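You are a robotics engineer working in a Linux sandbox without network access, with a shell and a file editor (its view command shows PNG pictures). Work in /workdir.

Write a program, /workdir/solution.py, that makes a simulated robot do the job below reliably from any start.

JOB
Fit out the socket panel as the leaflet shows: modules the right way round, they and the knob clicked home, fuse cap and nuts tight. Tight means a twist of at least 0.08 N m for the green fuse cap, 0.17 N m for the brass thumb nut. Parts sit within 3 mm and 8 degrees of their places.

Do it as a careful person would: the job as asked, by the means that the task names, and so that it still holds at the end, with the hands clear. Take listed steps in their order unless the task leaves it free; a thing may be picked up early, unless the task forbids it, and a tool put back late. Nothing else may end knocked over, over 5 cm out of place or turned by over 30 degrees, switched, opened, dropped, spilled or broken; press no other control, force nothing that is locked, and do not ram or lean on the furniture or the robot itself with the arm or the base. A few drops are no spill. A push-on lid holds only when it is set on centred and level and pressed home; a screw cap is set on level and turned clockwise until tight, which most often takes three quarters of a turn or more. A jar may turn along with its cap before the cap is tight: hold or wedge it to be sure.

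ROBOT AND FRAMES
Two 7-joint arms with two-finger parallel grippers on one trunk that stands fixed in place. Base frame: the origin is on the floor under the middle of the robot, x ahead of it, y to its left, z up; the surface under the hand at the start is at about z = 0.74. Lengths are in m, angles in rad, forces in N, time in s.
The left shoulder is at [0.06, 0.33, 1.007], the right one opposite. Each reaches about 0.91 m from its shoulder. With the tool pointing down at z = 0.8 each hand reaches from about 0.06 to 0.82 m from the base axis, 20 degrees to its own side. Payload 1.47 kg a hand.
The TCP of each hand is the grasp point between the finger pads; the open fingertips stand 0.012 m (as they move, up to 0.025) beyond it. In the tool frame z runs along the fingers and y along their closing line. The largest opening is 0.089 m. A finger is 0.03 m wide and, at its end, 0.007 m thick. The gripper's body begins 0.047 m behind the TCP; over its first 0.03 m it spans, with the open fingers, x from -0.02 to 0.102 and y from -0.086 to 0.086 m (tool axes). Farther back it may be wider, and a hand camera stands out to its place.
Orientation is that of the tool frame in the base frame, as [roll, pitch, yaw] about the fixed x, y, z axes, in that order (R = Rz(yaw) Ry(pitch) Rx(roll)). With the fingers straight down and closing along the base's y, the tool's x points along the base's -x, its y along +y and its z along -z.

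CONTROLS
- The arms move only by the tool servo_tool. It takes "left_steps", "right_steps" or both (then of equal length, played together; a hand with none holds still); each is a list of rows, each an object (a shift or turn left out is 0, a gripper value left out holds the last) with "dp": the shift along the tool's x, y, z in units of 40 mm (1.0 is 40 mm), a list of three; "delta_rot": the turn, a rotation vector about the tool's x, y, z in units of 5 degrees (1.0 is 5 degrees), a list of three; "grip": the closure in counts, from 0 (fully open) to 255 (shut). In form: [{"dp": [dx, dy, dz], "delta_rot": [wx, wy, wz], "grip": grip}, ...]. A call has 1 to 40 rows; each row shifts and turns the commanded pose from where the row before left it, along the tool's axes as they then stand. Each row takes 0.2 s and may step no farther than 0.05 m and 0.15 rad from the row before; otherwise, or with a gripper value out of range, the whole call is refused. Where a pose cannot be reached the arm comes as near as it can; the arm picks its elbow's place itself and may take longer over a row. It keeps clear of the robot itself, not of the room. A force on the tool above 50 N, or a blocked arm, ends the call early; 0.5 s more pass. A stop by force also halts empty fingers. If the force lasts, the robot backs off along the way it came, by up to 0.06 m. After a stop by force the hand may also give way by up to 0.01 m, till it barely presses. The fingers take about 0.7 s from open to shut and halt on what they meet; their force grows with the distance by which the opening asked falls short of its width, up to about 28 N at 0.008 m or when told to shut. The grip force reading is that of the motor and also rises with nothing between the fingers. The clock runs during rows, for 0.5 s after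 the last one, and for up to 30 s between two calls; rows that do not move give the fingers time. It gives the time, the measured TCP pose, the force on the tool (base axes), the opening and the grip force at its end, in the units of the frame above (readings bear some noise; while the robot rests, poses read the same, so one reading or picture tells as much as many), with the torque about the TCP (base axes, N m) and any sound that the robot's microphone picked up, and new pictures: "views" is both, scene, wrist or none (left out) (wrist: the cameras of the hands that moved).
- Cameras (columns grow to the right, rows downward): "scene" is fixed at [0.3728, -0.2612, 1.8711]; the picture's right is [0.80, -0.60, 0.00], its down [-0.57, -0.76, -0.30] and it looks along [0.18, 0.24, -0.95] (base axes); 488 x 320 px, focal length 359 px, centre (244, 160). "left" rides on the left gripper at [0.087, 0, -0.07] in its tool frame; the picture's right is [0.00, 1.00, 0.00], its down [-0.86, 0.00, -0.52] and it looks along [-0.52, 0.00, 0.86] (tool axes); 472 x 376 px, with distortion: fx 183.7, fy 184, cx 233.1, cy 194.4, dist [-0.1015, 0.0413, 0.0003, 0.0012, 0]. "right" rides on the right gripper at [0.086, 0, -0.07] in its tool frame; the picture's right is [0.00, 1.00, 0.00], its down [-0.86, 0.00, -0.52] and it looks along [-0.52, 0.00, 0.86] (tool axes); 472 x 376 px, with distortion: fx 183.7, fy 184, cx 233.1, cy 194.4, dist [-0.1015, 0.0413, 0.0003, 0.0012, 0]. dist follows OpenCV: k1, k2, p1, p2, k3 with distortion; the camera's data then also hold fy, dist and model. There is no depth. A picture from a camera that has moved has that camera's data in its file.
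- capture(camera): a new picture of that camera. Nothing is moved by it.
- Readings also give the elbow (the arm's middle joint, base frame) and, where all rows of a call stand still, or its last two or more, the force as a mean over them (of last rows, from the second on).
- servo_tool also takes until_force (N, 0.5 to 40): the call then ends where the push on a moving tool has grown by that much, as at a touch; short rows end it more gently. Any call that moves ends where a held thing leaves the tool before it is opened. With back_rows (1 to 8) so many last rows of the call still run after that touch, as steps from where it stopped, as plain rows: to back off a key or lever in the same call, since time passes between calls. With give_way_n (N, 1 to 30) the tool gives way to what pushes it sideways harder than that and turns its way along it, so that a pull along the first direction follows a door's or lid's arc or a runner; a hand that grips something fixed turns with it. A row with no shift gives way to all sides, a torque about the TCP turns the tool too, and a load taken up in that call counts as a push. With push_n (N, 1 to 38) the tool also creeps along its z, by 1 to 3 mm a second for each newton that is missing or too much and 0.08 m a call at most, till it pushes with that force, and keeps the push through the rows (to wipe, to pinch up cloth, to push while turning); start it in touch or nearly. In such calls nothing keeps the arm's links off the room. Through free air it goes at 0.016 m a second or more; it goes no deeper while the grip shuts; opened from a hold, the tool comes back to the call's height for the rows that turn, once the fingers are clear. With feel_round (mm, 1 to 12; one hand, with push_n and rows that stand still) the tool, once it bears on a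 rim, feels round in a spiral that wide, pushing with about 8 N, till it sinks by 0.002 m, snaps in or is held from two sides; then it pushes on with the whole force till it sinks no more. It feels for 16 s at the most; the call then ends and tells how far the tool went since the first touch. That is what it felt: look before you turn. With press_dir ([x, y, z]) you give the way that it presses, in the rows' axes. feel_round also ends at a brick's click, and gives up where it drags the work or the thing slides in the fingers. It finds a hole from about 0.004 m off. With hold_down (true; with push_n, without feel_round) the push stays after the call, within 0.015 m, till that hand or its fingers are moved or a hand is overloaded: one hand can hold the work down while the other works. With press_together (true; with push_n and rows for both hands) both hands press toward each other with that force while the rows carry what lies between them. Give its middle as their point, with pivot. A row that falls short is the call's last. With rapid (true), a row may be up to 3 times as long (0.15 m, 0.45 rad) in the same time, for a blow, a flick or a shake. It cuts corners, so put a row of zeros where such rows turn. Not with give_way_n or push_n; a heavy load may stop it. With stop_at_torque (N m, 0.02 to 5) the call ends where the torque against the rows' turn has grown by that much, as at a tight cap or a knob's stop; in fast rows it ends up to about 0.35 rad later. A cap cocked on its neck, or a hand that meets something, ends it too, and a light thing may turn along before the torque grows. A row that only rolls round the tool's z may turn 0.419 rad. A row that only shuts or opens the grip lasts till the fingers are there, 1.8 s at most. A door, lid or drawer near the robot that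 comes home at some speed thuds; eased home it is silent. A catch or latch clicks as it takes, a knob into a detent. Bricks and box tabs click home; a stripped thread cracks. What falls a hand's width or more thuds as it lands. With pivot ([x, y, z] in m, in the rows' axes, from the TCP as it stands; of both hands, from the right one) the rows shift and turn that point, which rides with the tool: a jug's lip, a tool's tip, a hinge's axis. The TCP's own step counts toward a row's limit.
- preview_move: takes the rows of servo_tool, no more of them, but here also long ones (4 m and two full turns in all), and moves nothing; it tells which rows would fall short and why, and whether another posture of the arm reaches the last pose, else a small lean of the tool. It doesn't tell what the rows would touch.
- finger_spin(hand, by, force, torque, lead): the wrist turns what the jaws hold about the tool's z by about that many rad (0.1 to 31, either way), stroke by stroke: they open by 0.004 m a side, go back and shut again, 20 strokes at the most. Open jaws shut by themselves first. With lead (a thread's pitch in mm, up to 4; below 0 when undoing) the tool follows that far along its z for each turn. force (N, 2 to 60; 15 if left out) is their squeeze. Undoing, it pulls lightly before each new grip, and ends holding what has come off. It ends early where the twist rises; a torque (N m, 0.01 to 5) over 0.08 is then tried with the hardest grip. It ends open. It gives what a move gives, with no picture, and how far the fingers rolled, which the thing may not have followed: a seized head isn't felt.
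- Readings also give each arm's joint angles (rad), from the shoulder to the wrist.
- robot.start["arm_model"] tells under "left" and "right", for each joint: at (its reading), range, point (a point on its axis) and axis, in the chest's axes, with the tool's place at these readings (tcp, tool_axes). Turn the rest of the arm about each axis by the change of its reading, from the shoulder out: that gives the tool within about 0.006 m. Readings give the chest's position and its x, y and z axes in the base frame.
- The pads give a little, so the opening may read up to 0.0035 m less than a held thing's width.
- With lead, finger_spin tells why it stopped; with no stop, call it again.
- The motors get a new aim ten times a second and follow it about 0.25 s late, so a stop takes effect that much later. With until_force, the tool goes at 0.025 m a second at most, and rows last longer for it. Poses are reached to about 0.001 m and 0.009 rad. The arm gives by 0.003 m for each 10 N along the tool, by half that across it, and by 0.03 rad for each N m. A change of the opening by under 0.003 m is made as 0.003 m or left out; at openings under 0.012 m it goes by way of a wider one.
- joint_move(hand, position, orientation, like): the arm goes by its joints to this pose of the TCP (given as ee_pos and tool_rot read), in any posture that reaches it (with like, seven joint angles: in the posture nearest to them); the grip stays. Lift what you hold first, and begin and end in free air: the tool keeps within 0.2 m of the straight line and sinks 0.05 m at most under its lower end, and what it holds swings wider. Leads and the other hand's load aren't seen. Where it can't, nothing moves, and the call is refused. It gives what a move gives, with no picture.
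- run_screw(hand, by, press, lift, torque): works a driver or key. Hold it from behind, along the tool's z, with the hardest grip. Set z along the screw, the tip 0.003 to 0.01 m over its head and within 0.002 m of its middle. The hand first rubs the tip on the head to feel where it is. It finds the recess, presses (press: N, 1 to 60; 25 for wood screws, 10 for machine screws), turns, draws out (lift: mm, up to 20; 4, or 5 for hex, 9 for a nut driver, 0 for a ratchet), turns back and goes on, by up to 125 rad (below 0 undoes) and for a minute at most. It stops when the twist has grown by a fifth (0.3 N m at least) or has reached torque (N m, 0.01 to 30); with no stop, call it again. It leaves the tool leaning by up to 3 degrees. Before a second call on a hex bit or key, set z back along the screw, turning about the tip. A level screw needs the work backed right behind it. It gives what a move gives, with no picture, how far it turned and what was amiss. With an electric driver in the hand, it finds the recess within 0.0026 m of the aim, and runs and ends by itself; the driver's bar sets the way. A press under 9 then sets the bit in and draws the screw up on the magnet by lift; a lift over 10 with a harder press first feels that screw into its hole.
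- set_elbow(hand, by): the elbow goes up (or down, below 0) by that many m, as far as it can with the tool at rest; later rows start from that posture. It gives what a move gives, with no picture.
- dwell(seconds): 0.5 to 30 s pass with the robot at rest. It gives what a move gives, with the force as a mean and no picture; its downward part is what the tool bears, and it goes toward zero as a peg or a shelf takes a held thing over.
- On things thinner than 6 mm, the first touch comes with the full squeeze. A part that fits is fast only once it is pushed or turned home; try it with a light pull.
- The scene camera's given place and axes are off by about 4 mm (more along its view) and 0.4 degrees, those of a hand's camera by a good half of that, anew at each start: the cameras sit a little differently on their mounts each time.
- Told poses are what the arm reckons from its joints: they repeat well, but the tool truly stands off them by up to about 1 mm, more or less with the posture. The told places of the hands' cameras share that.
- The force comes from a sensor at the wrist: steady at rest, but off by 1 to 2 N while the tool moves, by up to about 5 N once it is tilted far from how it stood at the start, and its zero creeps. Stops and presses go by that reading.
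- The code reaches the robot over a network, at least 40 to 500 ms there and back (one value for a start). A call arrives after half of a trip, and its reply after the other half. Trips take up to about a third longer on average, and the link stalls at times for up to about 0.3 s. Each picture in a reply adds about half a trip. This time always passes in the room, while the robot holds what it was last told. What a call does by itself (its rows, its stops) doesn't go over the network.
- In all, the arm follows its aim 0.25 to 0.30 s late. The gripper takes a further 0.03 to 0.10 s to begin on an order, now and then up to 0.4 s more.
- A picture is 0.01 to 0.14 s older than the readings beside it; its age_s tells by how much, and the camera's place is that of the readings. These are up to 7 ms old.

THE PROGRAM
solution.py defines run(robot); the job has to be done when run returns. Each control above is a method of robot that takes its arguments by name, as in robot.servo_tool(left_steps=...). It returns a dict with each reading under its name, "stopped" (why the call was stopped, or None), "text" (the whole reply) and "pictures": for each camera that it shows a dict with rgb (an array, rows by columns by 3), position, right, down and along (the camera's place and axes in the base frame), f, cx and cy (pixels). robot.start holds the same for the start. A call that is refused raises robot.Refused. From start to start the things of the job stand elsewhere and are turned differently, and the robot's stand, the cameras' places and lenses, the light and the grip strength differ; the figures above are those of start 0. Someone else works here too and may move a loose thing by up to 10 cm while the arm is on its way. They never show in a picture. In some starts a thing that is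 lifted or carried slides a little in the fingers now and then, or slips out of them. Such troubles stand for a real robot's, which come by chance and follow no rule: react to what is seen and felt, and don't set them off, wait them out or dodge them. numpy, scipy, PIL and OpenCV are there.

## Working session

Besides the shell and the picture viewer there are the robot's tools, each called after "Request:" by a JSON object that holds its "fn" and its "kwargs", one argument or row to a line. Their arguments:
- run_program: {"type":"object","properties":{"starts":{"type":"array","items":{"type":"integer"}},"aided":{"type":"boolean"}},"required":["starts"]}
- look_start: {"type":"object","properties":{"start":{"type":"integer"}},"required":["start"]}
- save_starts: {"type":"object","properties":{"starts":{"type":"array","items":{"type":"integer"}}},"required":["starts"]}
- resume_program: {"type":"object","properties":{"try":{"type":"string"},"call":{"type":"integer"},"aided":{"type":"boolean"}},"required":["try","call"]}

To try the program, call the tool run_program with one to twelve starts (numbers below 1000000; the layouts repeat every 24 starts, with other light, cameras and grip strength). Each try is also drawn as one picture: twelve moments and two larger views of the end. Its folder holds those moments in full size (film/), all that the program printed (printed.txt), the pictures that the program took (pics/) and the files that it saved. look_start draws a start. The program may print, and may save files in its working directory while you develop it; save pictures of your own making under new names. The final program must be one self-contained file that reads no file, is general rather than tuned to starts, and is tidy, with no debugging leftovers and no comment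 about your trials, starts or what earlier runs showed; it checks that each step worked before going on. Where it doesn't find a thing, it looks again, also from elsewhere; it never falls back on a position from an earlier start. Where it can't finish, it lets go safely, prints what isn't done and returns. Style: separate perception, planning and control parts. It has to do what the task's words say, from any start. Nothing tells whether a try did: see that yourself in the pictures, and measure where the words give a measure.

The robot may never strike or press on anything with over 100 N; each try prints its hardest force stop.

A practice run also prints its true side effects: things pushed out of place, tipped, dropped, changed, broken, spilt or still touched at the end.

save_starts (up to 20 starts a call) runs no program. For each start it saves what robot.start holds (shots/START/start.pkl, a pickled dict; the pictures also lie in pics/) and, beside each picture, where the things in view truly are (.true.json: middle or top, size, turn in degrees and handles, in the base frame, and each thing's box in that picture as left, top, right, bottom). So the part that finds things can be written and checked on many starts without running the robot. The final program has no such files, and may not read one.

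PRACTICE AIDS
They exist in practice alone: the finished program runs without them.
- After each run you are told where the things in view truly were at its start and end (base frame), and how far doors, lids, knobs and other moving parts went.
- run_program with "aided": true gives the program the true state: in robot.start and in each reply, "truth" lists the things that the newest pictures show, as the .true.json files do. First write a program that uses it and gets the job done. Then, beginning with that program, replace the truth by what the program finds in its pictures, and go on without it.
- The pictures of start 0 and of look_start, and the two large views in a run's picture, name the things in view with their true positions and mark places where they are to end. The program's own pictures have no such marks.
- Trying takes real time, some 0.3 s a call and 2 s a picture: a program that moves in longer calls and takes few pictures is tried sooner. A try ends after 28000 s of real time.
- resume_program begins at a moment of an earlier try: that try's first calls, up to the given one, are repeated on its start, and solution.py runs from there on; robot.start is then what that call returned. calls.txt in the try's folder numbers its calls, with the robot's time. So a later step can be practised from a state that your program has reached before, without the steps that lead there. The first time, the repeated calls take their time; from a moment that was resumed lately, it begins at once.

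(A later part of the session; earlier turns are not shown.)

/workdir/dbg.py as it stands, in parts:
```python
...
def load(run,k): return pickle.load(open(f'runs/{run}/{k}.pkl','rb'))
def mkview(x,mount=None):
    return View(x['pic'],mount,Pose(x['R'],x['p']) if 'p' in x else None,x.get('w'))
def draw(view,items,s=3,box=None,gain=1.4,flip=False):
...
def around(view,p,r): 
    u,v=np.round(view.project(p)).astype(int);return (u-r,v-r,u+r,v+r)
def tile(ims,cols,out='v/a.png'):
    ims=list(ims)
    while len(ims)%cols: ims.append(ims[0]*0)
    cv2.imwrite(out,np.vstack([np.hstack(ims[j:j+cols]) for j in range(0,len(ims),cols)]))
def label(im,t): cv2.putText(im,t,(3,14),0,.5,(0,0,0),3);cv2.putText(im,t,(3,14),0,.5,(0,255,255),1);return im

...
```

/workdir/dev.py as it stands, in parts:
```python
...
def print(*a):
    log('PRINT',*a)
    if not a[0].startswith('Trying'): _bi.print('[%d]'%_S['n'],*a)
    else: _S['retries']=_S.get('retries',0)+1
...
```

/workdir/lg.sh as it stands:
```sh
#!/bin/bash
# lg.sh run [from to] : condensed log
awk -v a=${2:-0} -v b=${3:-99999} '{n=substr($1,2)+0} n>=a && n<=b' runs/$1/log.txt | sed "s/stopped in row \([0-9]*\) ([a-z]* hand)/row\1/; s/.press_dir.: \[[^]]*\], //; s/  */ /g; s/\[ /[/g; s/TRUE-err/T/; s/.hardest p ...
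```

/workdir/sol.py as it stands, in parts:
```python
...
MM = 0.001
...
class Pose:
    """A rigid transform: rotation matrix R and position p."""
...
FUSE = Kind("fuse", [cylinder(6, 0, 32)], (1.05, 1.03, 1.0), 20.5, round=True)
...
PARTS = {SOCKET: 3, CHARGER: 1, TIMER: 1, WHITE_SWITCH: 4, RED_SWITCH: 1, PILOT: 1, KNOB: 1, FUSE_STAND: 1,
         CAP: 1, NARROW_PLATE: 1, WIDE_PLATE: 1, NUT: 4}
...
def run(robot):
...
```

```bash
cd /workdir && ./lg.sh 017_start11 135 162 | cut -c1-200; echo ...; ALL=1 ./lg.sh 017_start11 140 146 | cut -c1-160;  echo ...; ./lg.sh 017_start11 468 490 | cut -c1-200; echo ...; ./lg.sh 017_start11 675 690 | cut -c1-200
```

```text
138 view 24 left
138 AGAIN True 0.59/0.55 d[-0.3 0.5 -0. ] r[-0.0, -0.0, 0.29] T [-1.1 0.7 -0. ] yaw -173.0 tilt 90 foot 0.74
138 ORIENT True [-1. -0.1 -0. ] [-0.1 1. -0. ]
138 PLAN left (544.4 275.8 767.2 tw-83 ln0) w31/45 -> (337.7 -38.7 767.2 tw-15 ln0) relay 2.42
141 view 25 left
141 AGAIN True 0.49/0.60 d[0.2 0.4 -0. ] r[0.0, -0.0, 0.51] T [-0.7 0.8 -0. ] yaw -173.0 tilt 90 foot 0.74
143 l 7 {uf: 5} p [544.4 276.1 766.9] F [-0.1 -0.4 0.3] w44.5 
145 PRINT Trying again: the fingers did not close on the white switch as planned.
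146 PLAN left (544.6 276.1 767.2 tw98 ln-0) w31/45 -> (347.4 -41.3 767.2 tw-15 ln-0) relay 2.30
149 view 26 left
149 AGAIN True 0.65/0.65 d[0.8 0.1 0. ] r[0.0, -0.0, 0.97] T [-0.9 -0.4 -0. ] yaw -172.0 tilt 90 foot 0.74
151 l 7 {uf: 5} p [545.5 275.5 767. ] F [0.1 -0.4 0.3] w45.2 
153 PRINT Trying again: the fingers did not close on the white switch as planned.
154 PLAN left (545.2 276.6 770.8 tw-81 ln20) w31/45 -> (402.6 -74.2 770.8 tw-90 ln20) relay 2.42
158 view 27 left
158 AGAIN True 0.57/0.84 d[0.4 1.2 -0. ] r[0.0, 0.0, 0.62] T [-1.4 0.6 -0. ] yaw -171.0 tilt 90 foot 0.74
160 l 7 {uf: 5} p [545.2 278.1 770.9] F [0.3 -0.5 1.1] w45.2 
162 PRINT Trying again: the fingers did not close on the white switch as planned.
...
140 joint l 0 p [544.9 276.3 812.2] F [-0.4 -0.4 0.6] w44.5 
140 TRIM d[0.5 0.5 0. ] r[-0.09, -0.22, -0.07] -> d[0.5 0.5 0. ] r[-0.09, -0.22, -0.07]
141 view 25 left
141 AGAIN True 0.49/0.60 d[0.2 0.4 -0. ] r[0.0, -0.0, 0.51] T [-0.7 0.8 -0. ] yaw -173.0 tilt 90 foot 0.74
142 l 2 p [544.7 275.9 792. ] F [0.4 -0.6 0.5] w44.5 
142 TRIM d[0.1 -0.2 0.3] r[-0.09, -0.22, -0.18] -> d[0.1 -0.2 0.3] r[-0.09, -0.22, -0.18]
143 l 7 {uf: 5} p [544.4 276.1 766.9] F [-0.1 -0.4 0.3] w44.5 
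144 l 1 p [544.5 276.1 767.2] F [0. -0.6 0.4] w34.5 
145 l 1 p [544.5 276.1 767.2] F [0. -0.6 0.3] w45.2 
145 PRINT Trying again: the fingers did not close on the white switch as planned.
146 l 2 p [544.6 276.4 796.9] F [0.2 -0.3 0.4] w45.2 
146 PLAN left (544.6 276.1 767.2 tw98 ln-0) w31/45 -> (347.4 -41.3 767.2 tw-15 ln-0) relay 2.30
...
468 l 8 {push_n: 1, gw: 1} p [529.7 106. 795.3] F [3. -1.6 1.7] w17.9 
470 ===== the red switch at 142 mm in the narrow row real 1427
470 PLAN left (672.8 276.9 767.2 tw-17 ln0) w31/45 -> (402.6 -0.0 767.2 tw-60 ln0) relay 2.20
474 view 69 left
474 AGAIN True 0.63/0.94 d[0. 0.2 -0. ] r[0.0, -0.0, 0.45] T [-0.5 0.2 0. ] yaw -107.0 tilt 90 foot 0.74
476 l 7 {uf: 5} p [673.6 277.6 767.9] F [-0.3 -0.6 0.2] w44.9 
478 PRINT Trying again: the fingers did not close on the red switch as planned.
479 PLAN left (673.0 277.1 767.1 tw74 ln-0) w32/46 -> (402.6 -0.0 767.1 tw-30 ln-0) relay 2.22
482 view 70 left
482 AGAIN True 0.60/0.66 d[-0.1 1.8 -0. ] r[0.0, -0.0, 0.69] T [-0.5 -0. 0. ] yaw -106.0 tilt 90 foot 0.74
484 l 7 {uf: 5} p [673.2 279.1 766.6] F [0. -0.5 0.1] w44.9 
490 view 71 left
490 HELD 0.37 tool d [2. -0.3 0. ] r [-0. 0. -0.] T [2.3 0.5 4.1] yaw 144.0 tilt 91 foot 0.765
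...
676 finge r 0 {by: 25, lead: 0.8, torque: 0.26} p [529.1 -169.5 806. ] F [-0.3 -0.3 -1.1] w37.6 [fingers rolled: 0.0, strokes: 2, stopped: the twist at the wrist rose to the torque asked for]
677 ===== the thumb nut at -190 mm in the wide row real 2067
677 PLAN right (778.1 -228.5 769.0 tw14 ln10) w25/39 -> (400.1 -2.5 769.0 tw45 ln10) relay 1.09
679 view 92 right
679 AGAIN True 0.64/0.65 d[0.1 0.5 0. ] r[0.0, 0.0, 0.0] 
681 r 5 {uf: 5} p [778.5 -228.4 769.4] F [-0.3 0.2 -1.3] w37.6 
684 r 2 p [778.6 -228.2 802.7] F [-0.3 -0.4 -1.2] w0.0 [row1: the held thing left the tool]
684 PRINT Trying again: the right arm was row1: the held thing left the tool.
688 view 93 right
688 SEARCHED thumb nut [(0.52, array([886.8, -361.2, 746.5])), (0.50, array([834.5, -256.1, 746.5])), (0.39, array([774.4, -213.7, 752.4]))]
688 PRINT SKIP the thumb nut is out of reach
689 ===== the thumb nut at 190 mm in the narrow row real 2090
689 PRINT SKIP the thumb nut is out of reach
689 PRINT Stopping: the thumb nut is out of reach.
690 PRINT Not fitted: thumb nut, thumb nut, thumb nut.
```

```bash
cd /workdir && cat > t3.py <<'EOF'
from dbg import *
import sys
KINDS={k.name:k for k in list(PARTS)+[FUSE]}
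# t3.py run:view:x,y,z(mm)[:r] ... crops around a point with believed parts drawn
ims=[]
for a in sys.argv[1:]:
    run,k,p,*r=a.split(':');x=load(run,'v%03d'%int(k));v=mkview(x,x['mount']);p=np.array(list(map(float,p.split(','))))*MM;r=int(r[0]) if r else 50
    items=[(KINDS[n].shape,Pose(R,q)) for n,R,q in x['loose'] if np.linalg.norm(q-p)<.04] if r%2==0 else []
    ims.append(label(cv2.resize(draw(v,items,s=200/r,box=around(v,p,r),gain=170/np.percentile(v.image,85)),(400,400)),run[4:]+' '+k))
    print(a,[(t['name'][:14],t['centre'],t['yaw'],t['tilt']) for t in x['truth'] if np.linalg.norm(t['centre']-p)<.03])
tile(ims,min(3,len(ims)))
EOF
python t3.py 017_start9:28:613,198,751 017_start9:29:613,198,751:31 017_start9:30:613,198,751 017_start15:25:400,354,751 017_start11:93:774,-214,750:31 017_start11:92:778,-228,750:41
```

```text
017_start9:28:613,198,751 [('white switch m', [0.612, 0.199, 0.751], 162.0, 90)]
017_start9:29:613,198,751:31 [('white switch m', [0.612, 0.199, 0.751], 162.0, 90)]
017_start9:30:613,198,751 [('white switch m', [0.612, 0.199, 0.751], 162.0, 90)]
017_start15:25:400,354,751 [('white switch m', [0.401, 0.354, 0.751], -96.0, 90)]
017_start11:93:774,-214,750:31 []
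017_start11:92:778,-228,750:41 []
```

View /workdir/v/a.png

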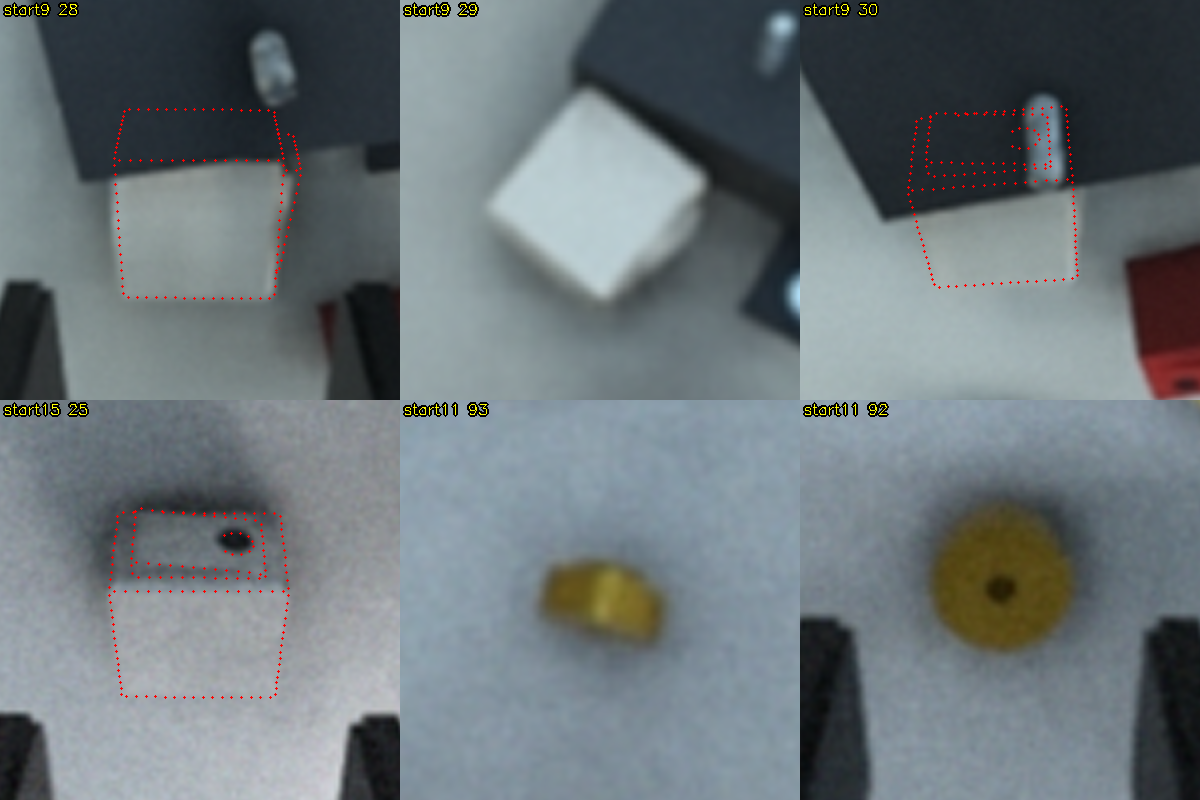

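```bash
cd /workdir && wc -l src/*.py && cat src/10_head.py src/15_things.py src/17_hand.py
```

```text
  194 src/10_head.py
  134 src/15_things.py
   34 src/17_hand.py
  192 src/20_view.py
   91 src/25_panel.py
  236 src/27_parts.py
   81 src/29_bench.py
  373 src/30_plan.py
  152 src/40_control.py
  412 src/50_job.py
 1899 total
"""Fits out the socket panel as its leaflet shows.

The file has five parts: the shapes of the things, perception, planning, control, and the job itself.
Lengths are in metres. A thing's own frame has its origin in the middle of its foot and z up; on the
panel, x points to the row of wide bays and y to the end with the fuse holder. The mark of a module
lies on its own +x side, so a fitted module has the axes of the panel.
"""
from dataclasses import dataclass, field

import cv2
import numpy as np
from scipy import ndimage
from scipy.optimize import least_squares
from scipy.spatial import ConvexHull
from scipy.spatial.transform import Rotation

MM = 0.001
DEG = np.pi / 180
EX, EY, EZ = np.eye(3)
TABLE_Z = 0.74


# ======================================================================================================
# Geometry and shapes
# ======================================================================================================

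def unit(v):
    v = np.asarray(v, float)
    return v / np.maximum(np.linalg.norm(v, axis=-1, keepdims=True), 1e-12)


def wrap(angle):
    return (angle + np.pi) % (2 * np.pi) - np.pi


def turn(vector):
    """The rotation matrix of a rotation vector."""
    return cv2.Rodrigues(np.asarray(vector, float))[0]


def turn_vector(matrix):
    return Rotation.from_matrix(matrix).as_rotvec()


def turn_onto(a, b):
    """The smallest rotation that takes direction a onto direction b."""
    axis = np.cross(a, b)
    return turn(unit(axis) * np.arctan2(np.linalg.norm(axis), a @ b))


def angle_between(a, b):
    return float(np.arccos(np.clip(unit(a) @ unit(b), -1, 1)))


def heading(v):
    return float(np.arctan2(v[1], v[0]))


class Pose:
    """A rigid transform: rotation matrix R and position p."""

    def __init__(self, R=None, p=(0, 0, 0)):
        self.R = np.eye(3) if R is None else np.asarray(R, float)
        self.p = np.asarray(p, float)

    def __call__(self, points):
        return np.asarray(points, float) @ self.R.T + self.p

    def __mul__(self, other):
        return Pose(self.R @ other.R, self(other.p))

    def inverse(self):
        return Pose(self.R.T, -self.R.T @ self.p)

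    def shifted(self, by):
        return Pose(self.R, self.p + by)

    def turned(self, R, about):
        return Pose(R @ self.R, about + R @ (self.p - about))


def level_pose(x, y, z, yaw=0.0):
    return Pose(turn(yaw * EZ), (x, y, z))


class Solid:
    """A convex body, given by its corners."""

    def __init__(self, corners):
        self.corners = np.asarray(corners, float)
        self.hull = ConvexHull(self.corners)
        self.planes = np.unique(self.hull.equations.round(7), axis=0)

    def creases(self):
        """Yields the ends of each edge and the normals of the two faces that meet in it."""
        hull = self.hull
        for face, neighbours in enumerate(hull.neighbors):
            for k, other in enumerate(neighbours):
                normals = hull.equations[[face, other], :3]
                if other > face and normals[0] @ normals[1] < 0.9999:
                    yield self.corners[np.delete(hull.simplices[face], k)], normals

    def hides(self, points, eye):
        """Which of the points the body hides from the eye."""
        depth = points @ self.planes[:, :3].T + self.planes[:, 3] + 0.3 * MM
        rate = (eye - points) @ self.planes[:, :3].T
        cross = -depth / np.where(np.abs(rate) < 1e-9, 1e-9, rate)
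        enters = np.where(rate < 0, cross, 0).max(axis=1)
        leaves = np.where(rate >= 0, cross, 1).min(axis=1)
        return np.maximum(enters, 0) < np.minimum(leaves, 1)


def rectangle(size_x, size_y, z, x=0.0, y=0.0):
    """The corners of a level rectangle, anticlockwise; sizes are given in mm, as in all shapes."""
    signs = [(1, 1), (-1, 1), (-1, -1), (1, -1)]
    return np.array([(x + a * size_x / 2, y + b * size_y / 2, z) for a, b in signs]) * MM


def circle(diameter, z, x=0.0, y=0.0, count=24):
    a = np.arange(count) * 2 * np.pi / count
    return np.stack([x + diameter / 2 * np.cos(a), y + diameter / 2 * np.sin(a), np.full(count, z)], axis=1) * MM


def block(size_x, size_y, low, high, x=0.0, y=0.0):
    return Solid(np.vstack([rectangle(size_x, size_y, z, x, y) for z in (low, high)]))


def cylinder(diameter, low, high, x=0.0, y=0.0):
    return Solid(np.vstack([circle(diameter, z, x, y) for z in (low, high)]))


def surface_points(solids, spacing):
    """Points all over the faces of the solids."""
    points = []
    for solid in solids:
        for a, b, c in solid.corners[solid.hull.simplices]:
            count = int(max(np.linalg.norm(b - a), np.linalg.norm(c - a), np.linalg.norm(c - b)) / spacing) + 1
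            i, j = np.triu_indices(count + 1)
            points.append(a + np.outer(j - i, b - a) / count + np.outer(i, c - a) / count)
    points = np.vstack(points)
    return points[np.unique(np.rint(points / spacing * 1.5), axis=0, return_index=True)[1]]


class Shape:
    """Convex solids, with outlines drawn on their upper faces, as the points along their edges.

    An outline is a loop of corners and a shade: -1 where its inside is darker than what surrounds it,
    +1 where it is lighter, 0 where either may be.
    """

    def __init__(self, solids, outlines=(), spacing=2.5 * MM, edges=None):
        self.solids = list(solids)
        self.corners = np.vstack([solid.corners for solid in self.solids])
        self.low, self.high = self.corners.min(axis=0), self.corners.max(axis=0)
        self.centre = (self.low + self.high) / 2
        if edges is None:
            rows = []
            for solid in self.solids:
                for ends, normals in solid.creases():
                    rows += self._sample(ends, normals, 0, spacing)
            for loop, shade in outlines:
                for ends in zip(loop, np.roll(loop, -1, axis=0)):
                    rows += self._sample(ends, (EZ, EZ), shade, spacing)
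            edges = [np.array(column) for column in zip(*rows)]
        self.points, self.along, self.face_a, self.face_b, self.shade = edges
        bend = (self.face_a * self.face_b).sum(axis=1)
        self.rounded = (bend > 0.9) & (bend < 0.99999)

    @staticmethod
    def _sample(ends, normals, shade, spacing):
        a, b = ends
        count = max(1, round(np.linalg.norm(b - a) / spacing))
        return [(a + (b - a) * (k + 0.5) / count, unit(b - a), *normals, shade) for k in range(count)]

    @classmethod
    def joined(cls, members, near, radius):
        """One shape of several shapes at their poses, with only the edges within radius of a point."""
        solids = [Solid(pose(solid.corners)) for shape, pose in members for solid in shape.solids]
        edges = [(pose(s.points), s.along @ pose.R.T, s.face_a @ pose.R.T, s.face_b @ pose.R.T, s.shade)
                 for s, pose in members]
        edges = [np.concatenate(column) for column in zip(*edges)]
        keep = np.linalg.norm(edges[0] - near, axis=1) < radius
        return cls(solids, edges=[column[keep] for column in edges])

    def seen_from(self, eye):
        """The indices of the edge points that show from the eye, which is given in the shape's frame."""
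        sight = unit(eye - self.points)
        a, b = (sight * self.face_a).sum(axis=1), (sight * self.face_b).sum(axis=1)
        index = np.flatnonzero(np.where(self.rounded, a * b < 0, np.maximum(a, b) > 0.12))
        if len(self.solids) > 1:
            for solid in self.solids:
                index = index[~solid.hides(self.points[index], eye)]
        return index

@dataclass(eq=False)
class Kind:
    """A kind of part.

    colour is in units of the bench top's. marks are the discs (x, y, diameter, shade) on its face, at
    height face. While it is being fitted, the fingers must stay grip_height over its foot.
    """
    name: str
    solids: list
    colour: tuple
    grip_height: float
    marks: list = ()
    face: float = 0.0
    windows: list = ()
    round: bool = False

    def __post_init__(self):
        outlines = [(circle(size, self.face, x, y, 12), shade) for x, y, size, shade in self.marks if size > 5]
        outlines += [(loop, 0) for loop in self.windows]
        self.shape = Shape(self.solids, outlines, spacing=(4 if self.windows else 2) * MM)
        self.body = Shape(self.solids[:1])
        self.size = self.body.high - self.body.low
        self.skin = surface_points(self.solids[:1], (12 if self.windows else 8) * MM)


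def switch(name, colour):
    rocker = np.vstack([rectangle(24, 15, 31), rectangle(24, 15, 33.4) + np.outer([-1, 1, 1, -1], 1.5 * MM * EZ)])
    return Kind(name, [block(32, 22, 0, 31), Solid(rocker)], colour, 19, [(7, 0, 6.5, -1)], 32.6)


PANEL_HEIGHT, BAY_DEPTH, PLATE_THICKNESS = 30, 16, 8
WIDE_ROW, NARROW_ROW = 33.5, -33.5
COLUMNS = [142.5 - 57 * k for k in range(6)]
STUDS = [(x, y) for y in (-190, 190) for x in (NARROW_ROW, WIDE_ROW)]
BAYS = ([rectangle(42.8, 42.8, PANEL_HEIGHT, WIDE_ROW, y) for y in COLUMNS[1:]]
        + [rectangle(32.8, 22.8, PANEL_HEIGHT, NARROW_ROW, y) for y in COLUMNS[:1] + COLUMNS[2:]]
        + [circle(18.6, PANEL_HEIGHT, NARROW_ROW, COLUMNS[1])])
PANEL = Shape([block(138, 420, 0, PANEL_HEIGHT), cylinder(18.4, PANEL_HEIGHT, 48, WIDE_ROW, COLUMNS[0])],
              [(loop, -1) for loop in BAYS], spacing=3 * MM)
PANEL_FITTINGS = Shape([cylinder(6, PANEL_HEIGHT, 50, x, y) for x, y in STUDS]
                       + [block(24, 464, 0, 8), block(12, 36, 0, 22, 30, -226)])
RACK = Shape([block(160, 9, 0, 12, 42, y) for y in (-113, 113)] + [block(12, 220, 0, 6, 42)])

WHITE, CREAM = (1.25, 1.23, 1.22), (1.16, 1.08, 0.9)
MODULE_BODY = block(42, 42, 0, 32)
DIAL = [(r * np.cos(a), r * np.sin(a), 2.2, 1) for a in np.arange(-135, 136, 27) * DEG for r in (14.7, 17.3)]
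PORTS = [(x, y, 5, -0.5) for x in (3.5, -7.5) for y in (-5, 0, 5)]
STUD_HOLES = [circle(7, PLATE_THICKNESS, 0, y, 8) for y in (-190, 190)]

SOCKET = Kind("socket", [MODULE_BODY], WHITE, 19, [(10, 0, 8, -1), (-8, 9, 5.6, -1), (-8, -9, 5.6, -1)], 32)
CHARGER = Kind("charger", [MODULE_BODY], (0.38, 0.43, 0.55), 19, PORTS + [(14, 0, 5, 1)], 32)
TIMER = Kind("timer", [MODULE_BODY, cylinder(6, 32, 42)], (0.23, 0.4, 0.68), 19, DIAL, 32)
WHITE_SWITCH = switch("white switch", WHITE)
RED_SWITCH = switch("red switch", (0.82, 0.24, 0.24))
PILOT = Kind("pilot light", [Solid(np.vstack([circle(18, 0), circle(18, 29.5), circle(12, 33)]))],
             (1.0, 0.6, 0.24), 18.5, round=True)
KNOB = Kind("timer knob", [cylinder(24, 0, 16)], (0.26, 0.28, 0.32), 3, round=True)
FUSE = Kind("fuse", [cylinder(6, 0, 32)], (1.05, 1.03, 1.0), 20.5, round=True)
FUSE_STAND = Kind("fuse stand", [block(40, 40, 0, 14), cylinder(6, 14, 36)], (0.78, 0.62, 0.42), 3)
FUSE_IN_STAND = Pose(p=4 * MM * EZ)
CAP = Kind("fuse cap", [cylinder(24.8, 0, 27.5)], (0.22, 0.54, 0.34), 12, round=True)
NUT = Kind("thumb nut", [cylinder(24.8, 0, 13)], (0.68, 0.55, 0.19), 3, round=True)
NARROW_PLATE = Kind("narrow plate", [block(46, 410, 0, PLATE_THICKNESS)], CREAM, 1, windows=(
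    [rectangle(34, 24, PLATE_THICKNESS, 0, y) for y in COLUMNS[:1] + COLUMNS[2:]]
    + [circle(20, PLATE_THICKNESS, 0, COLUMNS[1])] + STUD_HOLES))
WIDE_PLATE = Kind("wide plate", [block(56, 410, 0, PLATE_THICKNESS)], CREAM, 1, windows=(
    [rectangle(44, 44, PLATE_THICKNESS, 0, y) for y in COLUMNS[1:]]
    + [circle(28, PLATE_THICKNESS, 0, COLUMNS[0])] + STUD_HOLES))
PLATES = (NARROW_PLATE, WIDE_PLATE)


@dataclass(eq=False)
class Part:
    """A part where it was last seen; sure tells that its way round is known."""
    kind: Kind
    pose: Pose
    match: float = 1.0
    sure: bool = False
    views: list = field(default_factory=list)

    @property
    def centre(self):
        return self.pose(self.kind.body.centre)

    @property
    def corners(self):
        return self.pose(self.kind.shape.corners)

    @property
    def upright(self):
        return self.pose.R[2, 2] > 0.9


@dataclass(eq=False)
class Seat:
    """A place of the leaflet, in mm in the panel's frame.

    The part's foot passes rim on its way in and ends at foot; within entered of that it has found its way.
    A thread of this pitch draws the part down by travel, and is tightened with torque.
    """
    kind: Kind
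    x: float
    y: float
    foot: float
    rim: float
    entered: float
    fastening: str
    torque: float = 0.0
    pitch: float = 0.0
    travel: float = 0.0

    @property
    def pose(self):
        return Pose(p=np.array([self.x, self.y, self.foot]) * MM)

    def __str__(self):
        return f"the {self.kind.name} at {self.y:.0f} mm in the {'wide' if self.x > 0 else 'narrow'} row"


def bay(kind, row, column):
    return Seat(kind, row, COLUMNS[column], PANEL_HEIGHT - BAY_DEPTH, PANEL_HEIGHT, 12, "click")


LEAFLET = ([bay(SOCKET, WIDE_ROW, column) for column in (2, 3, 4)]
           + [bay(CHARGER, WIDE_ROW, 5), bay(TIMER, WIDE_ROW, 1)]
           + [bay(WHITE_SWITCH, NARROW_ROW, column) for column in (5, 4, 3, 2)]
           + [bay(PILOT, NARROW_ROW, 1), bay(RED_SWITCH, NARROW_ROW, 0)]
           + [Seat(KNOB, WIDE_ROW, COLUMNS[1], 47, 56, 6, "click"),
              Seat(FUSE, WIDE_ROW, COLUMNS[0], 30, 48, 9, "loose"),
              Seat(CAP, WIDE_ROW, COLUMNS[0], 39, 62, 7.5, "thread", 0.13, 2, 5.8),
              Seat(NARROW_PLATE, NARROW_ROW, 0, 30, 50, 2.5, "loose"),
              Seat(WIDE_PLATE, WIDE_ROW, 0, 30, 67, 2.5, "loose")]
           + [Seat(NUT, x, y, 38, 50, 14, "thread", 0.26, 0.8, 4.7) for x, y in STUDS])


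FULL_OPENING = 0.0887


def fingertip(opening):
    """How far the fingertips stand beyond the TCP at this opening."""
    return float(np.interp(opening / MM, [0, 10, 30, 40, 51, 61, 75, 89],
                           [24.5, 25.4, 25.3, 24.3, 23.0, 21.4, 17.4, 12.4])) * MM


def finger_solids(opening, _known={}):
    """The fingers and their links in the tool's frame."""
    key = round(opening / MM * 2)
    if key not in _known:
        gap, tip = key / 4, fingertip(opening) / MM
        _known[key] = []
        for side in (-1, 1):
            link = [rectangle(32, 20, tip - 42, 0, side * (gap + 10)), rectangle(40, 50, -47, 0, side * 40)]
            _known[key] += [block(30, 7, tip - 18, tip, 0, side * (gap + 3.5)),
                            block(30, 14, tip - 42, tip - 18, 0, side * (gap + 7)), Solid(np.vstack(link))]
    return _known[key]


HAND_BODY = surface_points([block(44, 172, -77, -47), block(48, 56, -100, -47, 82), block(80, 130, -150, -77),
                            cylinder(100, -300, -150)], 22 * MM)


def finger_points(opening, _known={}):
    key = round(opening / MM)
    if key not in _known:
        solids = finger_solids(key * MM)
        edges = Shape(solids[0:2] + solids[3:5], spacing=5 * MM)
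        _known[key] = np.vstack([edges.points, edges.corners, solids[2].corners, solids[5].corners])
    return _known[key]
```

```bash
cd /workdir && cat src/50_job.py
```

```text
# ======================================================================================================
# The job
# ======================================================================================================

PARTS = {SOCKET: 3, CHARGER: 1, TIMER: 1, WHITE_SWITCH: 4, RED_SWITCH: 1, PILOT: 1, KNOB: 1, FUSE_STAND: 1,
         CAP: 1, NARROW_PLATE: 1, WIDE_PLATE: 1, NUT: 4}

# For the left hand, in the panel's frame: the TCP's place and height, the hand's twist and its lean.
SURVEY = [(-0.12, 0.10, 0.90, 110, 0), (0.02, 0.07, 0.90, 10, 0), (0.04, 0.18, 0.90, -110, 0),
          (0.24, 0.39, 0.90, 0, 30), (0.06, 0.34, 0.90, 0, 30), (-0.12, 0.32, 0.90, 0, 15)]


class GivenUp(Exception):
    """A step cannot be done."""


class Job:
    def __init__(self, robot):
        self.robot = robot
        self.arms = {side: Arm(robot, side) for side in SIDES}
        self.wanted = dict(PARTS)
        self.bench = None
        self.done = []
        self.held = None  # the part in a hand, with its grasp

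    # ---- getting about

    def travel(self, arm, goal, room, opening=None, load=None):
        """Brings the arm to the goal, with the other one parked. load holds the points of a held part."""
        for other in self.arms.values():
            if other is not arm:
                self.park(other, room)
        self.route(arm, goal, room, opening, load)

    @staticmethod
    def route(arm, goal, room, opening=None, load=None):
        route = plan_route(arm.chain, arm.joints, arm.pose, goal, room, opening or arm.opening, load)
        if route is None:
            raise Mishap(f"there is no clear way for the {arm.side} arm")
        rise, swings = route
        if rise:
            arm.rise(rise)
        if opening and abs(opening - arm.opening) > 2 * MM:
            arm.set_opening(opening)
        for pose, joints in swings:
            arm.swing(pose, joints)
        if arm.aim.p[2] > goal.p[2]:
            arm.move(goal, rest=1)
        arm.trim(goal, 4 * MM, 3 * DEG, 1)

    def park(self, arm, room):
        if not arm.parked:
            self.route(arm, Pose(hand_turn(0, 0), PARKING[arm.side]), room)
            arm.parked = True

    # ---- looking

    def look_round(self, arm):
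        """Views of this arm's half of the bench and of the panel."""
        room, views = Room(self.bench), []
        mirror = 1 if arm.side == "left" else -1
        for far, left, z, twisted, lean in SURVEY:
            place = np.r_[self.bench.panel((far, mirror * left, 0))[:2], z]
            yaw = azimuth(arm.side, place) + mirror * twisted * DEG
            self.travel(arm, Pose(hand_turn(yaw, lean * DEG), place), room, FULL_OPENING)
            views.append(arm.look())
        return views

    def survey(self):
        """Finds the panel, calibrates the hand cameras on it, and finds the parts."""
        views = [View(self.robot.start["pictures"]["scene"])] + [arm.start_view for arm in self.arms.values()]
        for arm in self.arms.values():
            place = np.array([0.42, 0.8 * SHOULDERS[arm.side][1], 1.04])
            towards = azimuth(arm.side, place)
            arm.move(Pose(turn(wrap(towards - azimuth(arm.side, arm.aim.p)) * EZ) @ arm.aim.R, place))
            ready = Pose(hand_turn(towards, 0), place)
            arm.swing(ready, arm.chain.posture(ready))
        panel = find_panel(views) or find_panel(views + [arm.look() for arm in self.arms.values()])
        if panel is None:
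            raise GivenUp("the panel was not found")
        self.bench, views, panels = Bench(panel), [], []
        for arm in self.arms.values():
            own = self.look_round(arm)
            arm.mount, panel = calibrate(own, self.bench.panel)
            views += own
            panels.append(np.r_[panel.p, heading(panel.R[:, 0])])
        self.bench = Bench(level_pose(*np.mean(panels, axis=0)))
        self.bench.find_parts(self.wanted, views)
        self.bench.find_surroundings(views)

    def look_at(self, point, direction, distance):
        room = Room(self.bench)
        side, pose = plan_look(point, unit(direction), distance, self.arms["left"].camera, room)
        self.travel(self.arms[side], pose, room, FULL_OPENING)
        return self.arms[side].look()

    def search(self, kind, near):
        """Looks for parts of the kind: first around the point near, then all over the bench."""
        wanted, known = {kind: self.wanted[kind]}, len(self.bench.of_kind(kind))
        if near is not None:
            views = []
            for direction in ((-0.2, 0.3, 1), (0.2, -0.3, 1)):
                views.append(self.look_at(np.r_[near[:2], TABLE_Z], direction, 0.26))
                self.bench.find_parts(wanted, views)
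                if len(self.bench.of_kind(kind)) > known:
                    return
        views = [view for arm in self.arms.values() for view in self.look_round(arm)]
        self.bench.find_parts(wanted, views)

    def lose(self, part):
        """Forgets a part that is not where it was thought to be, and looks for it."""
        self.bench.loose.remove(part)
        self.search(part.kind, part.centre)

    def inspect(self, part):
        """Looks at the part from one side after another until its way round is known."""
        for _ in range(8):
            if part.sure:
                return
            face = part.pose.R[:, 2]
            if not part.kind.marks:
                direction = EZ + (0.7 * unit(SHOULDERS["left"] - part.centre) if abs(face[2]) > 0.5 else 0)
            elif face[2] < -0.5:
                break
            else:
                direction = 1.2 * EZ + face
            if not find_again(part, self.look_at(part.centre, direction, 0.16)):
                self.lose(part)
                raise Mishap(f"the {part.kind.name} is not where it was")
            orient(part)

    # ---- taking and putting down

    def confirm(self, part, view):
        """Checks in a view from close by that the part still lies where and as it was planned."""
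        before = part.pose
        if not find_again(part, view):
            self.lose(part)
            raise Mishap(f"the {part.kind.name} is not where it was")
        if np.linalg.norm(part.pose.p - before.p) > 7 * MM:
            part.views, part.sure = [view], part.kind in PLATES
            raise Mishap(f"the {part.kind.name} has been moved")
        if part.kind.marks and part.upright and face_evidence(part.kind, part.pose, [view]) < 0:
            part.views = [view]
            orient(part)
            if np.linalg.norm(turn_vector(before.R.T @ part.pose.R)) > 30 * DEG:
                raise Mishap(f"the {part.kind.name} lies another way round")

    def pick(self, part, grasp, room):
        """Takes the part and lifts it. The fuse is taken from its stand, which stays."""
        arm = self.arms[grasp.side]
        self.travel(arm, (part.pose * grasp.hold).shifted(HOVER * EZ), room, grasp.opening)
        stand = None if part in self.bench.loose else self.bench.of_kind(FUSE_STAND)[0]
        self.confirm(stand or part, arm.look())
        if stand:
            part.pose.p = stand.pose(FUSE_IN_STAND.p)
        goal = part.pose * grasp.hold
        above = goal.shifted((part.corners[:, 2].max() + 6 * MM - goal(finger_points(grasp.opening))[:, 2].min()) * EZ)
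        arm.move(above, rest=1)
        arm.trim(above)
        if arm.feel_down(goal, 5):
            if arm.pose.p[2] - goal.p[2] > 3 * MM:
                raise Mishap(f"the fingers met something on their way to the {part.kind.name}")
            arm.rise(MM)
        arm.set_opening(0)
        if abs(arm.opening - grasp.width) > (0.5 * grasp.width if grasp.askew else 3 * MM):
            arm.set_opening(max(grasp.opening, arm.opening + 4 * MM))
            raise Mishap(f"the fingers did not close on the {part.kind.name} as planned")
        stood_off = goal.R.T @ (arm.pose.p - goal.p) * (1, 0, 1)  # the pads centre the part between them
        grasp.hold, grasp.width = grasp.hold * Pose(p=stood_off), arm.opening
        self.held = part, grasp
        if stand:
            self.bench.loose.remove(stand)
            self.bench.fixtures.append((FUSE_STAND.body, stand.pose))
            self.bench.loose.append(part)
            self.wanted[FUSE] = self.wanted.pop(FUSE_STAND)
        arm.rise(0.03)

    def carry(self, part, grasp, end, height, room):
        """Brings the held part to this height over its end pose and looks how it is held; gives the view."""
        arm = self.arms[grasp.side]
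        load = grasp.hold.inverse()(part.kind.skin)
        self.travel(arm, end.shifted(height * EZ) * grasp.hold, room, load=load)
        if arm.opening < 0.5 * grasp.width:
            raise Mishap(f"the {part.kind.name} has slipped out")
        view = arm.look()
        part.pose = find_held(part.kind, arm.pose * grasp.hold.inverse(), view)
        grasp.hold = part.pose.inverse() * arm.pose
        return view

    def let_go(self, grasp, gap):
        arm = self.arms[grasp.side]
        arm.set_opening(grasp.width + 2 * gap)
        self.held = None
        arm.rise()

    def set_down(self, part, grasp, end, room):
        """Puts the held part on the bench."""
        arm = self.arms[grasp.side]
        self.carry(part, grasp, end, 0.03, room)
        goal, floor = end * grasp.hold, end(part.kind.body.corners)[:, 2].min()
        if arm.feel_down(goal.shifted(8 * MM * EZ), 5) and arm.pose.p[2] - goal.p[2] > 12 * MM:
            raise Mishap(f"something lies where the {part.kind.name} was to be put down")
        if not arm.stopped:
            arm.feel_down(goal.shifted(-6 * MM * EZ), 3, 2 * MM)
        part.pose = resting(part.kind, end.R, (arm.pose * grasp.hold.inverse())(part.kind.body.centre), floor)
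        part.views, part.sure = [], part.sure and not grasp.askew
        self.let_go(grasp, 6 * MM)
        if grasp.askew:
            self.lose(part)

    # ---- fitting

    def offer(self, part, grasp, seat, end, room):
        """Lowers the held part onto its seat until it bears; gives the tool's pose for the part fully home."""
        arm, entry = self.arms[grasp.side], (seat.rim - seat.foot) * MM
        in_panel = self.bench.panel.inverse() * end
        view = self.carry(part, grasp, end, entry + 0.016, room)
        panel = self.bench.locate_panel(view, seat.pose.p, 0.3 if part.kind in PLATES else 0.11,
                                        [(part.kind.shape, part.pose)])
        home = panel * in_panel * grasp.hold
        above = home.shifted((entry + 4 * MM) * EZ)
        arm.move(above, step=0.01, rest=1)
        if part.kind in PLATES:
            arm.trim(above, 0.4 * MM, 0.15 * DEG, 4)
        else:
            arm.trim(above)
        arm.heard = ""
        arm.feel_down(home.shifted(-4 * MM * EZ), 4, 2 * MM)
        return home

    def insert(self, part, grasp, seat, end, room):
        """Brings the held part into the mouth of its seat; gives the pose that the part has when it is home."""
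        arm = self.arms[grasp.side]
        for _ in range(3):
            home = self.offer(part, grasp, seat, end, room)
            if arm.pose.p[2] - home.p[2] > seat.entered * MM or seat.kind is NUT:
                arm.feel_in(10, 4)
            if arm.pose.p[2] - home.p[2] < seat.entered * MM:
                return home * grasp.hold.inverse()
            arm.rise(0.02)
        raise Mishap(f"{seat} did not go in")

    def feel_seated(self, part, seat):
        """Checks with the shut fingertips that the part is down in its seat, and presses one home that clicks."""
        room = Room(self.bench)
        side, pose = plan_touch(part.pose(part.kind.shape.high * EZ), room)
        arm = self.arms[side]
        self.travel(arm, pose.shifted(0.03 * EZ), room, MM)
        touched = arm.feel_down(pose.shifted(-8 * MM * EZ), 3, 3 * MM)
        if touched and seat.fastening == "click":
            arm.press(38, 2.6)
            arm.ease_off()
        proud = arm.pose.p[2] - pose.p[2]
        arm.rise()
        if not touched:
            self.lose(part)
            raise Mishap(f"{seat} is not in its place")
        if proud > 2 * MM:
            part.pose = part.pose.shifted(proud * EZ)
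            raise Mishap(f"{seat} is not fully down")

    def screw_home(self, part, grasp, seat, room):
        """Turns the held part down its thread until it is tight; if that comes too soon or never, takes it off."""
        arm, tips = self.arms[grasp.side], part.pose(part.kind.grip_height * MM * EZ)
        lift = np.clip(room.depth(room.tight, tips + circle(60, 0)) + 1.2 * MM, 0, 6.2 * MM)  # over the neighbours
        to_go = seat.travel
        for bout in range(8):
            if lift or bout:
                arm.set_opening(grasp.width + 10 * MM)
                place = Pose(arm.pose.R, tips + (fingertip(grasp.width) + lift + max(to_go, 0) * MM) * EZ)
                arm.move(place, rest=1)
                arm.trim(place, 0.8 * MM)
            rolled, tight = arm.spin(25, seat.pitch, seat.torque)
            to_go -= rolled * seat.pitch / (2 * np.pi)
            if arm.opening < 0.5 * grasp.width:
                raise Mishap(f"{seat} is gone")
            if arm.opening > grasp.width + 20 * MM:  # the fingers have caught a neighbour
                lift += 1.2 * MM
            elif tight and rolled < 0.7:  # it has stood a second tightening
                if to_go > 0.15 * seat.travel:
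                    break
                self.held = None
                return arm.rise()
        for _ in range(4):
            arm.spin(-25, -seat.pitch, 2 * seat.torque)
            if arm.opening < grasp.width + 3 * MM:
                raise Mishap(f"{seat} did not screw down")
        self.held = None
        raise GivenUp(f"{seat} is stuck on its thread")

    def fit(self, part, grasp, seat, end, room):
        """Brings the held part home in its seat and lets go of it."""
        arm = self.arms[grasp.side]
        part.pose = self.insert(part, grasp, seat, end, room)
        if seat.fastening == "thread":
            return self.screw_home(part, grasp, seat, room)
        if seat.fastening == "click":
            for _ in range(2):
                if "snap" not in arm.heard:
                    arm.press(38, 2.6)
            arm.ease_off()
        self.let_go(grasp, 3.5 * MM)
        if part.kind not in PLATES and "snap" not in arm.heard:
            self.feel_seated(part, seat)

    def next_part(self, seat):
        """The loose part for the seat; the fuse is given as it stands in its stand."""
        kind = FUSE_STAND if seat.kind is FUSE and FUSE_STAND in self.wanted else seat.kind
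        if not self.bench.of_kind(kind):
            self.search(kind, None)
        if not self.bench.of_kind(kind):
            raise Mishap(f"the {seat.kind.name} was not found")
        in_front = np.array([self.bench.panel.p[0] - 0.16, 0, TABLE_Z])
        part = min(self.bench.of_kind(kind), key=lambda p: np.linalg.norm(p.centre - in_front))
        return Part(FUSE, part.pose * FUSE_IN_STAND, sure=True) if kind is FUSE_STAND else part

    def recover(self, failed):
        """Lifts the hands clear; puts down a part that is still held, and looks for one that has fallen."""
        for arm in self.arms.values():
            if not arm.parked:
                arm.aim = arm.pose
                arm.rise(0.03)
        if self.held:
            part, grasp = self.held
            arm, room = self.arms[grasp.side], Room(self.bench, part, failed)
            part.pose = arm.pose * grasp.hold.inverse()
            if arm.opening < 0.5 * grasp.width:
                self.held = None
                self.lose(part)
                return
            lean = np.arcsin(np.clip(arm.pose.R[2, 0], -1, 1))
            places = plan_setting_down(part.kind, grasp, lean, room, 12)
            if not places:
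                raise GivenUp(f"there is no place to put down the {part.kind.name}")
            grasp.askew = True
            failed.append(places[0][1] * grasp.hold)
            self.set_down(part, grasp, places[0][1], room)
            failed.pop()

    def advance(self, seat, failed):
        """Makes the next move with a part for the seat; tells whether the part is now fitted.

        The pose that the hand is on its way to is kept in failed until it has done its work there.
        """
        part = self.next_part(seat)
        self.inspect(part)
        room = Room(self.bench, part if part in self.bench.loose else self.bench.of_kind(FUSE_STAND)[0], failed)
        move = plan_move(part, seat, room)
        if move is None:
            raise GivenUp(f"the {part.kind.name} is out of reach")
        failed.append(part.pose * move.grasp.hold)
        self.pick(part, move.grasp, room)
        failed[-1] = move.end * move.grasp.hold
        if move.seats:
            self.fit(part, move.grasp, seat, move.end, room)
            self.bench.loose.remove(part)
        else:
            self.set_down(part, move.grasp, move.end, room)
        failed.pop()
        return move.seats

    def fill(self, seat):
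        """Does one step of the leaflet."""
        troubled, failed = False, []
        for _ in range(16):
            try:
                if troubled:
                    self.recover(failed)
                troubled = False
                if self.advance(seat, failed):
                    self.bench.fitted.append((seat.kind, seat.pose))
                    self.wanted[seat.kind] -= 1
                    self.done.append(seat)
                    return
            except Mishap as mishap:
                print(f"Trying again: {mishap}.")
                troubled = True
        raise GivenUp(f"{seat} could not be fitted")

    def release(self):
        """Lowers a part that is still held until it bears, and lets go of it."""
        if self.held:
            grasp = self.held[1]
            arm = self.arms[grasp.side]
            arm.aim = arm.pose
            arm.feel_down(arm.pose.shifted((TABLE_Z - arm.pose.p[2]) * EZ), 3)
            self.let_go(grasp, 6 * MM)

    def finish(self):
        """Leaves both hands empty and clear of the work."""
        steps = [self.release] + [lambda arm=arm: self.park(arm, Room(self.bench)) for arm in self.arms.values()]
        for step in steps if self.bench else ():
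            try:
                step()
            except Mishap as mishap:
                print(f"While clearing away: {mishap}.")


def run(robot):
    job = Job(robot)
    try:
        job.survey()
        for seat in LEAFLET:
            job.fill(seat)
    except (GivenUp, Mishap) as reason:
        print(f"Stopping: {reason}.")
    job.finish()
    left = [seat.kind.name for seat in LEAFLET if seat not in job.done]
    print("Not fitted: " + ", ".join(left) + "." if left else "The panel is fitted out.")
```

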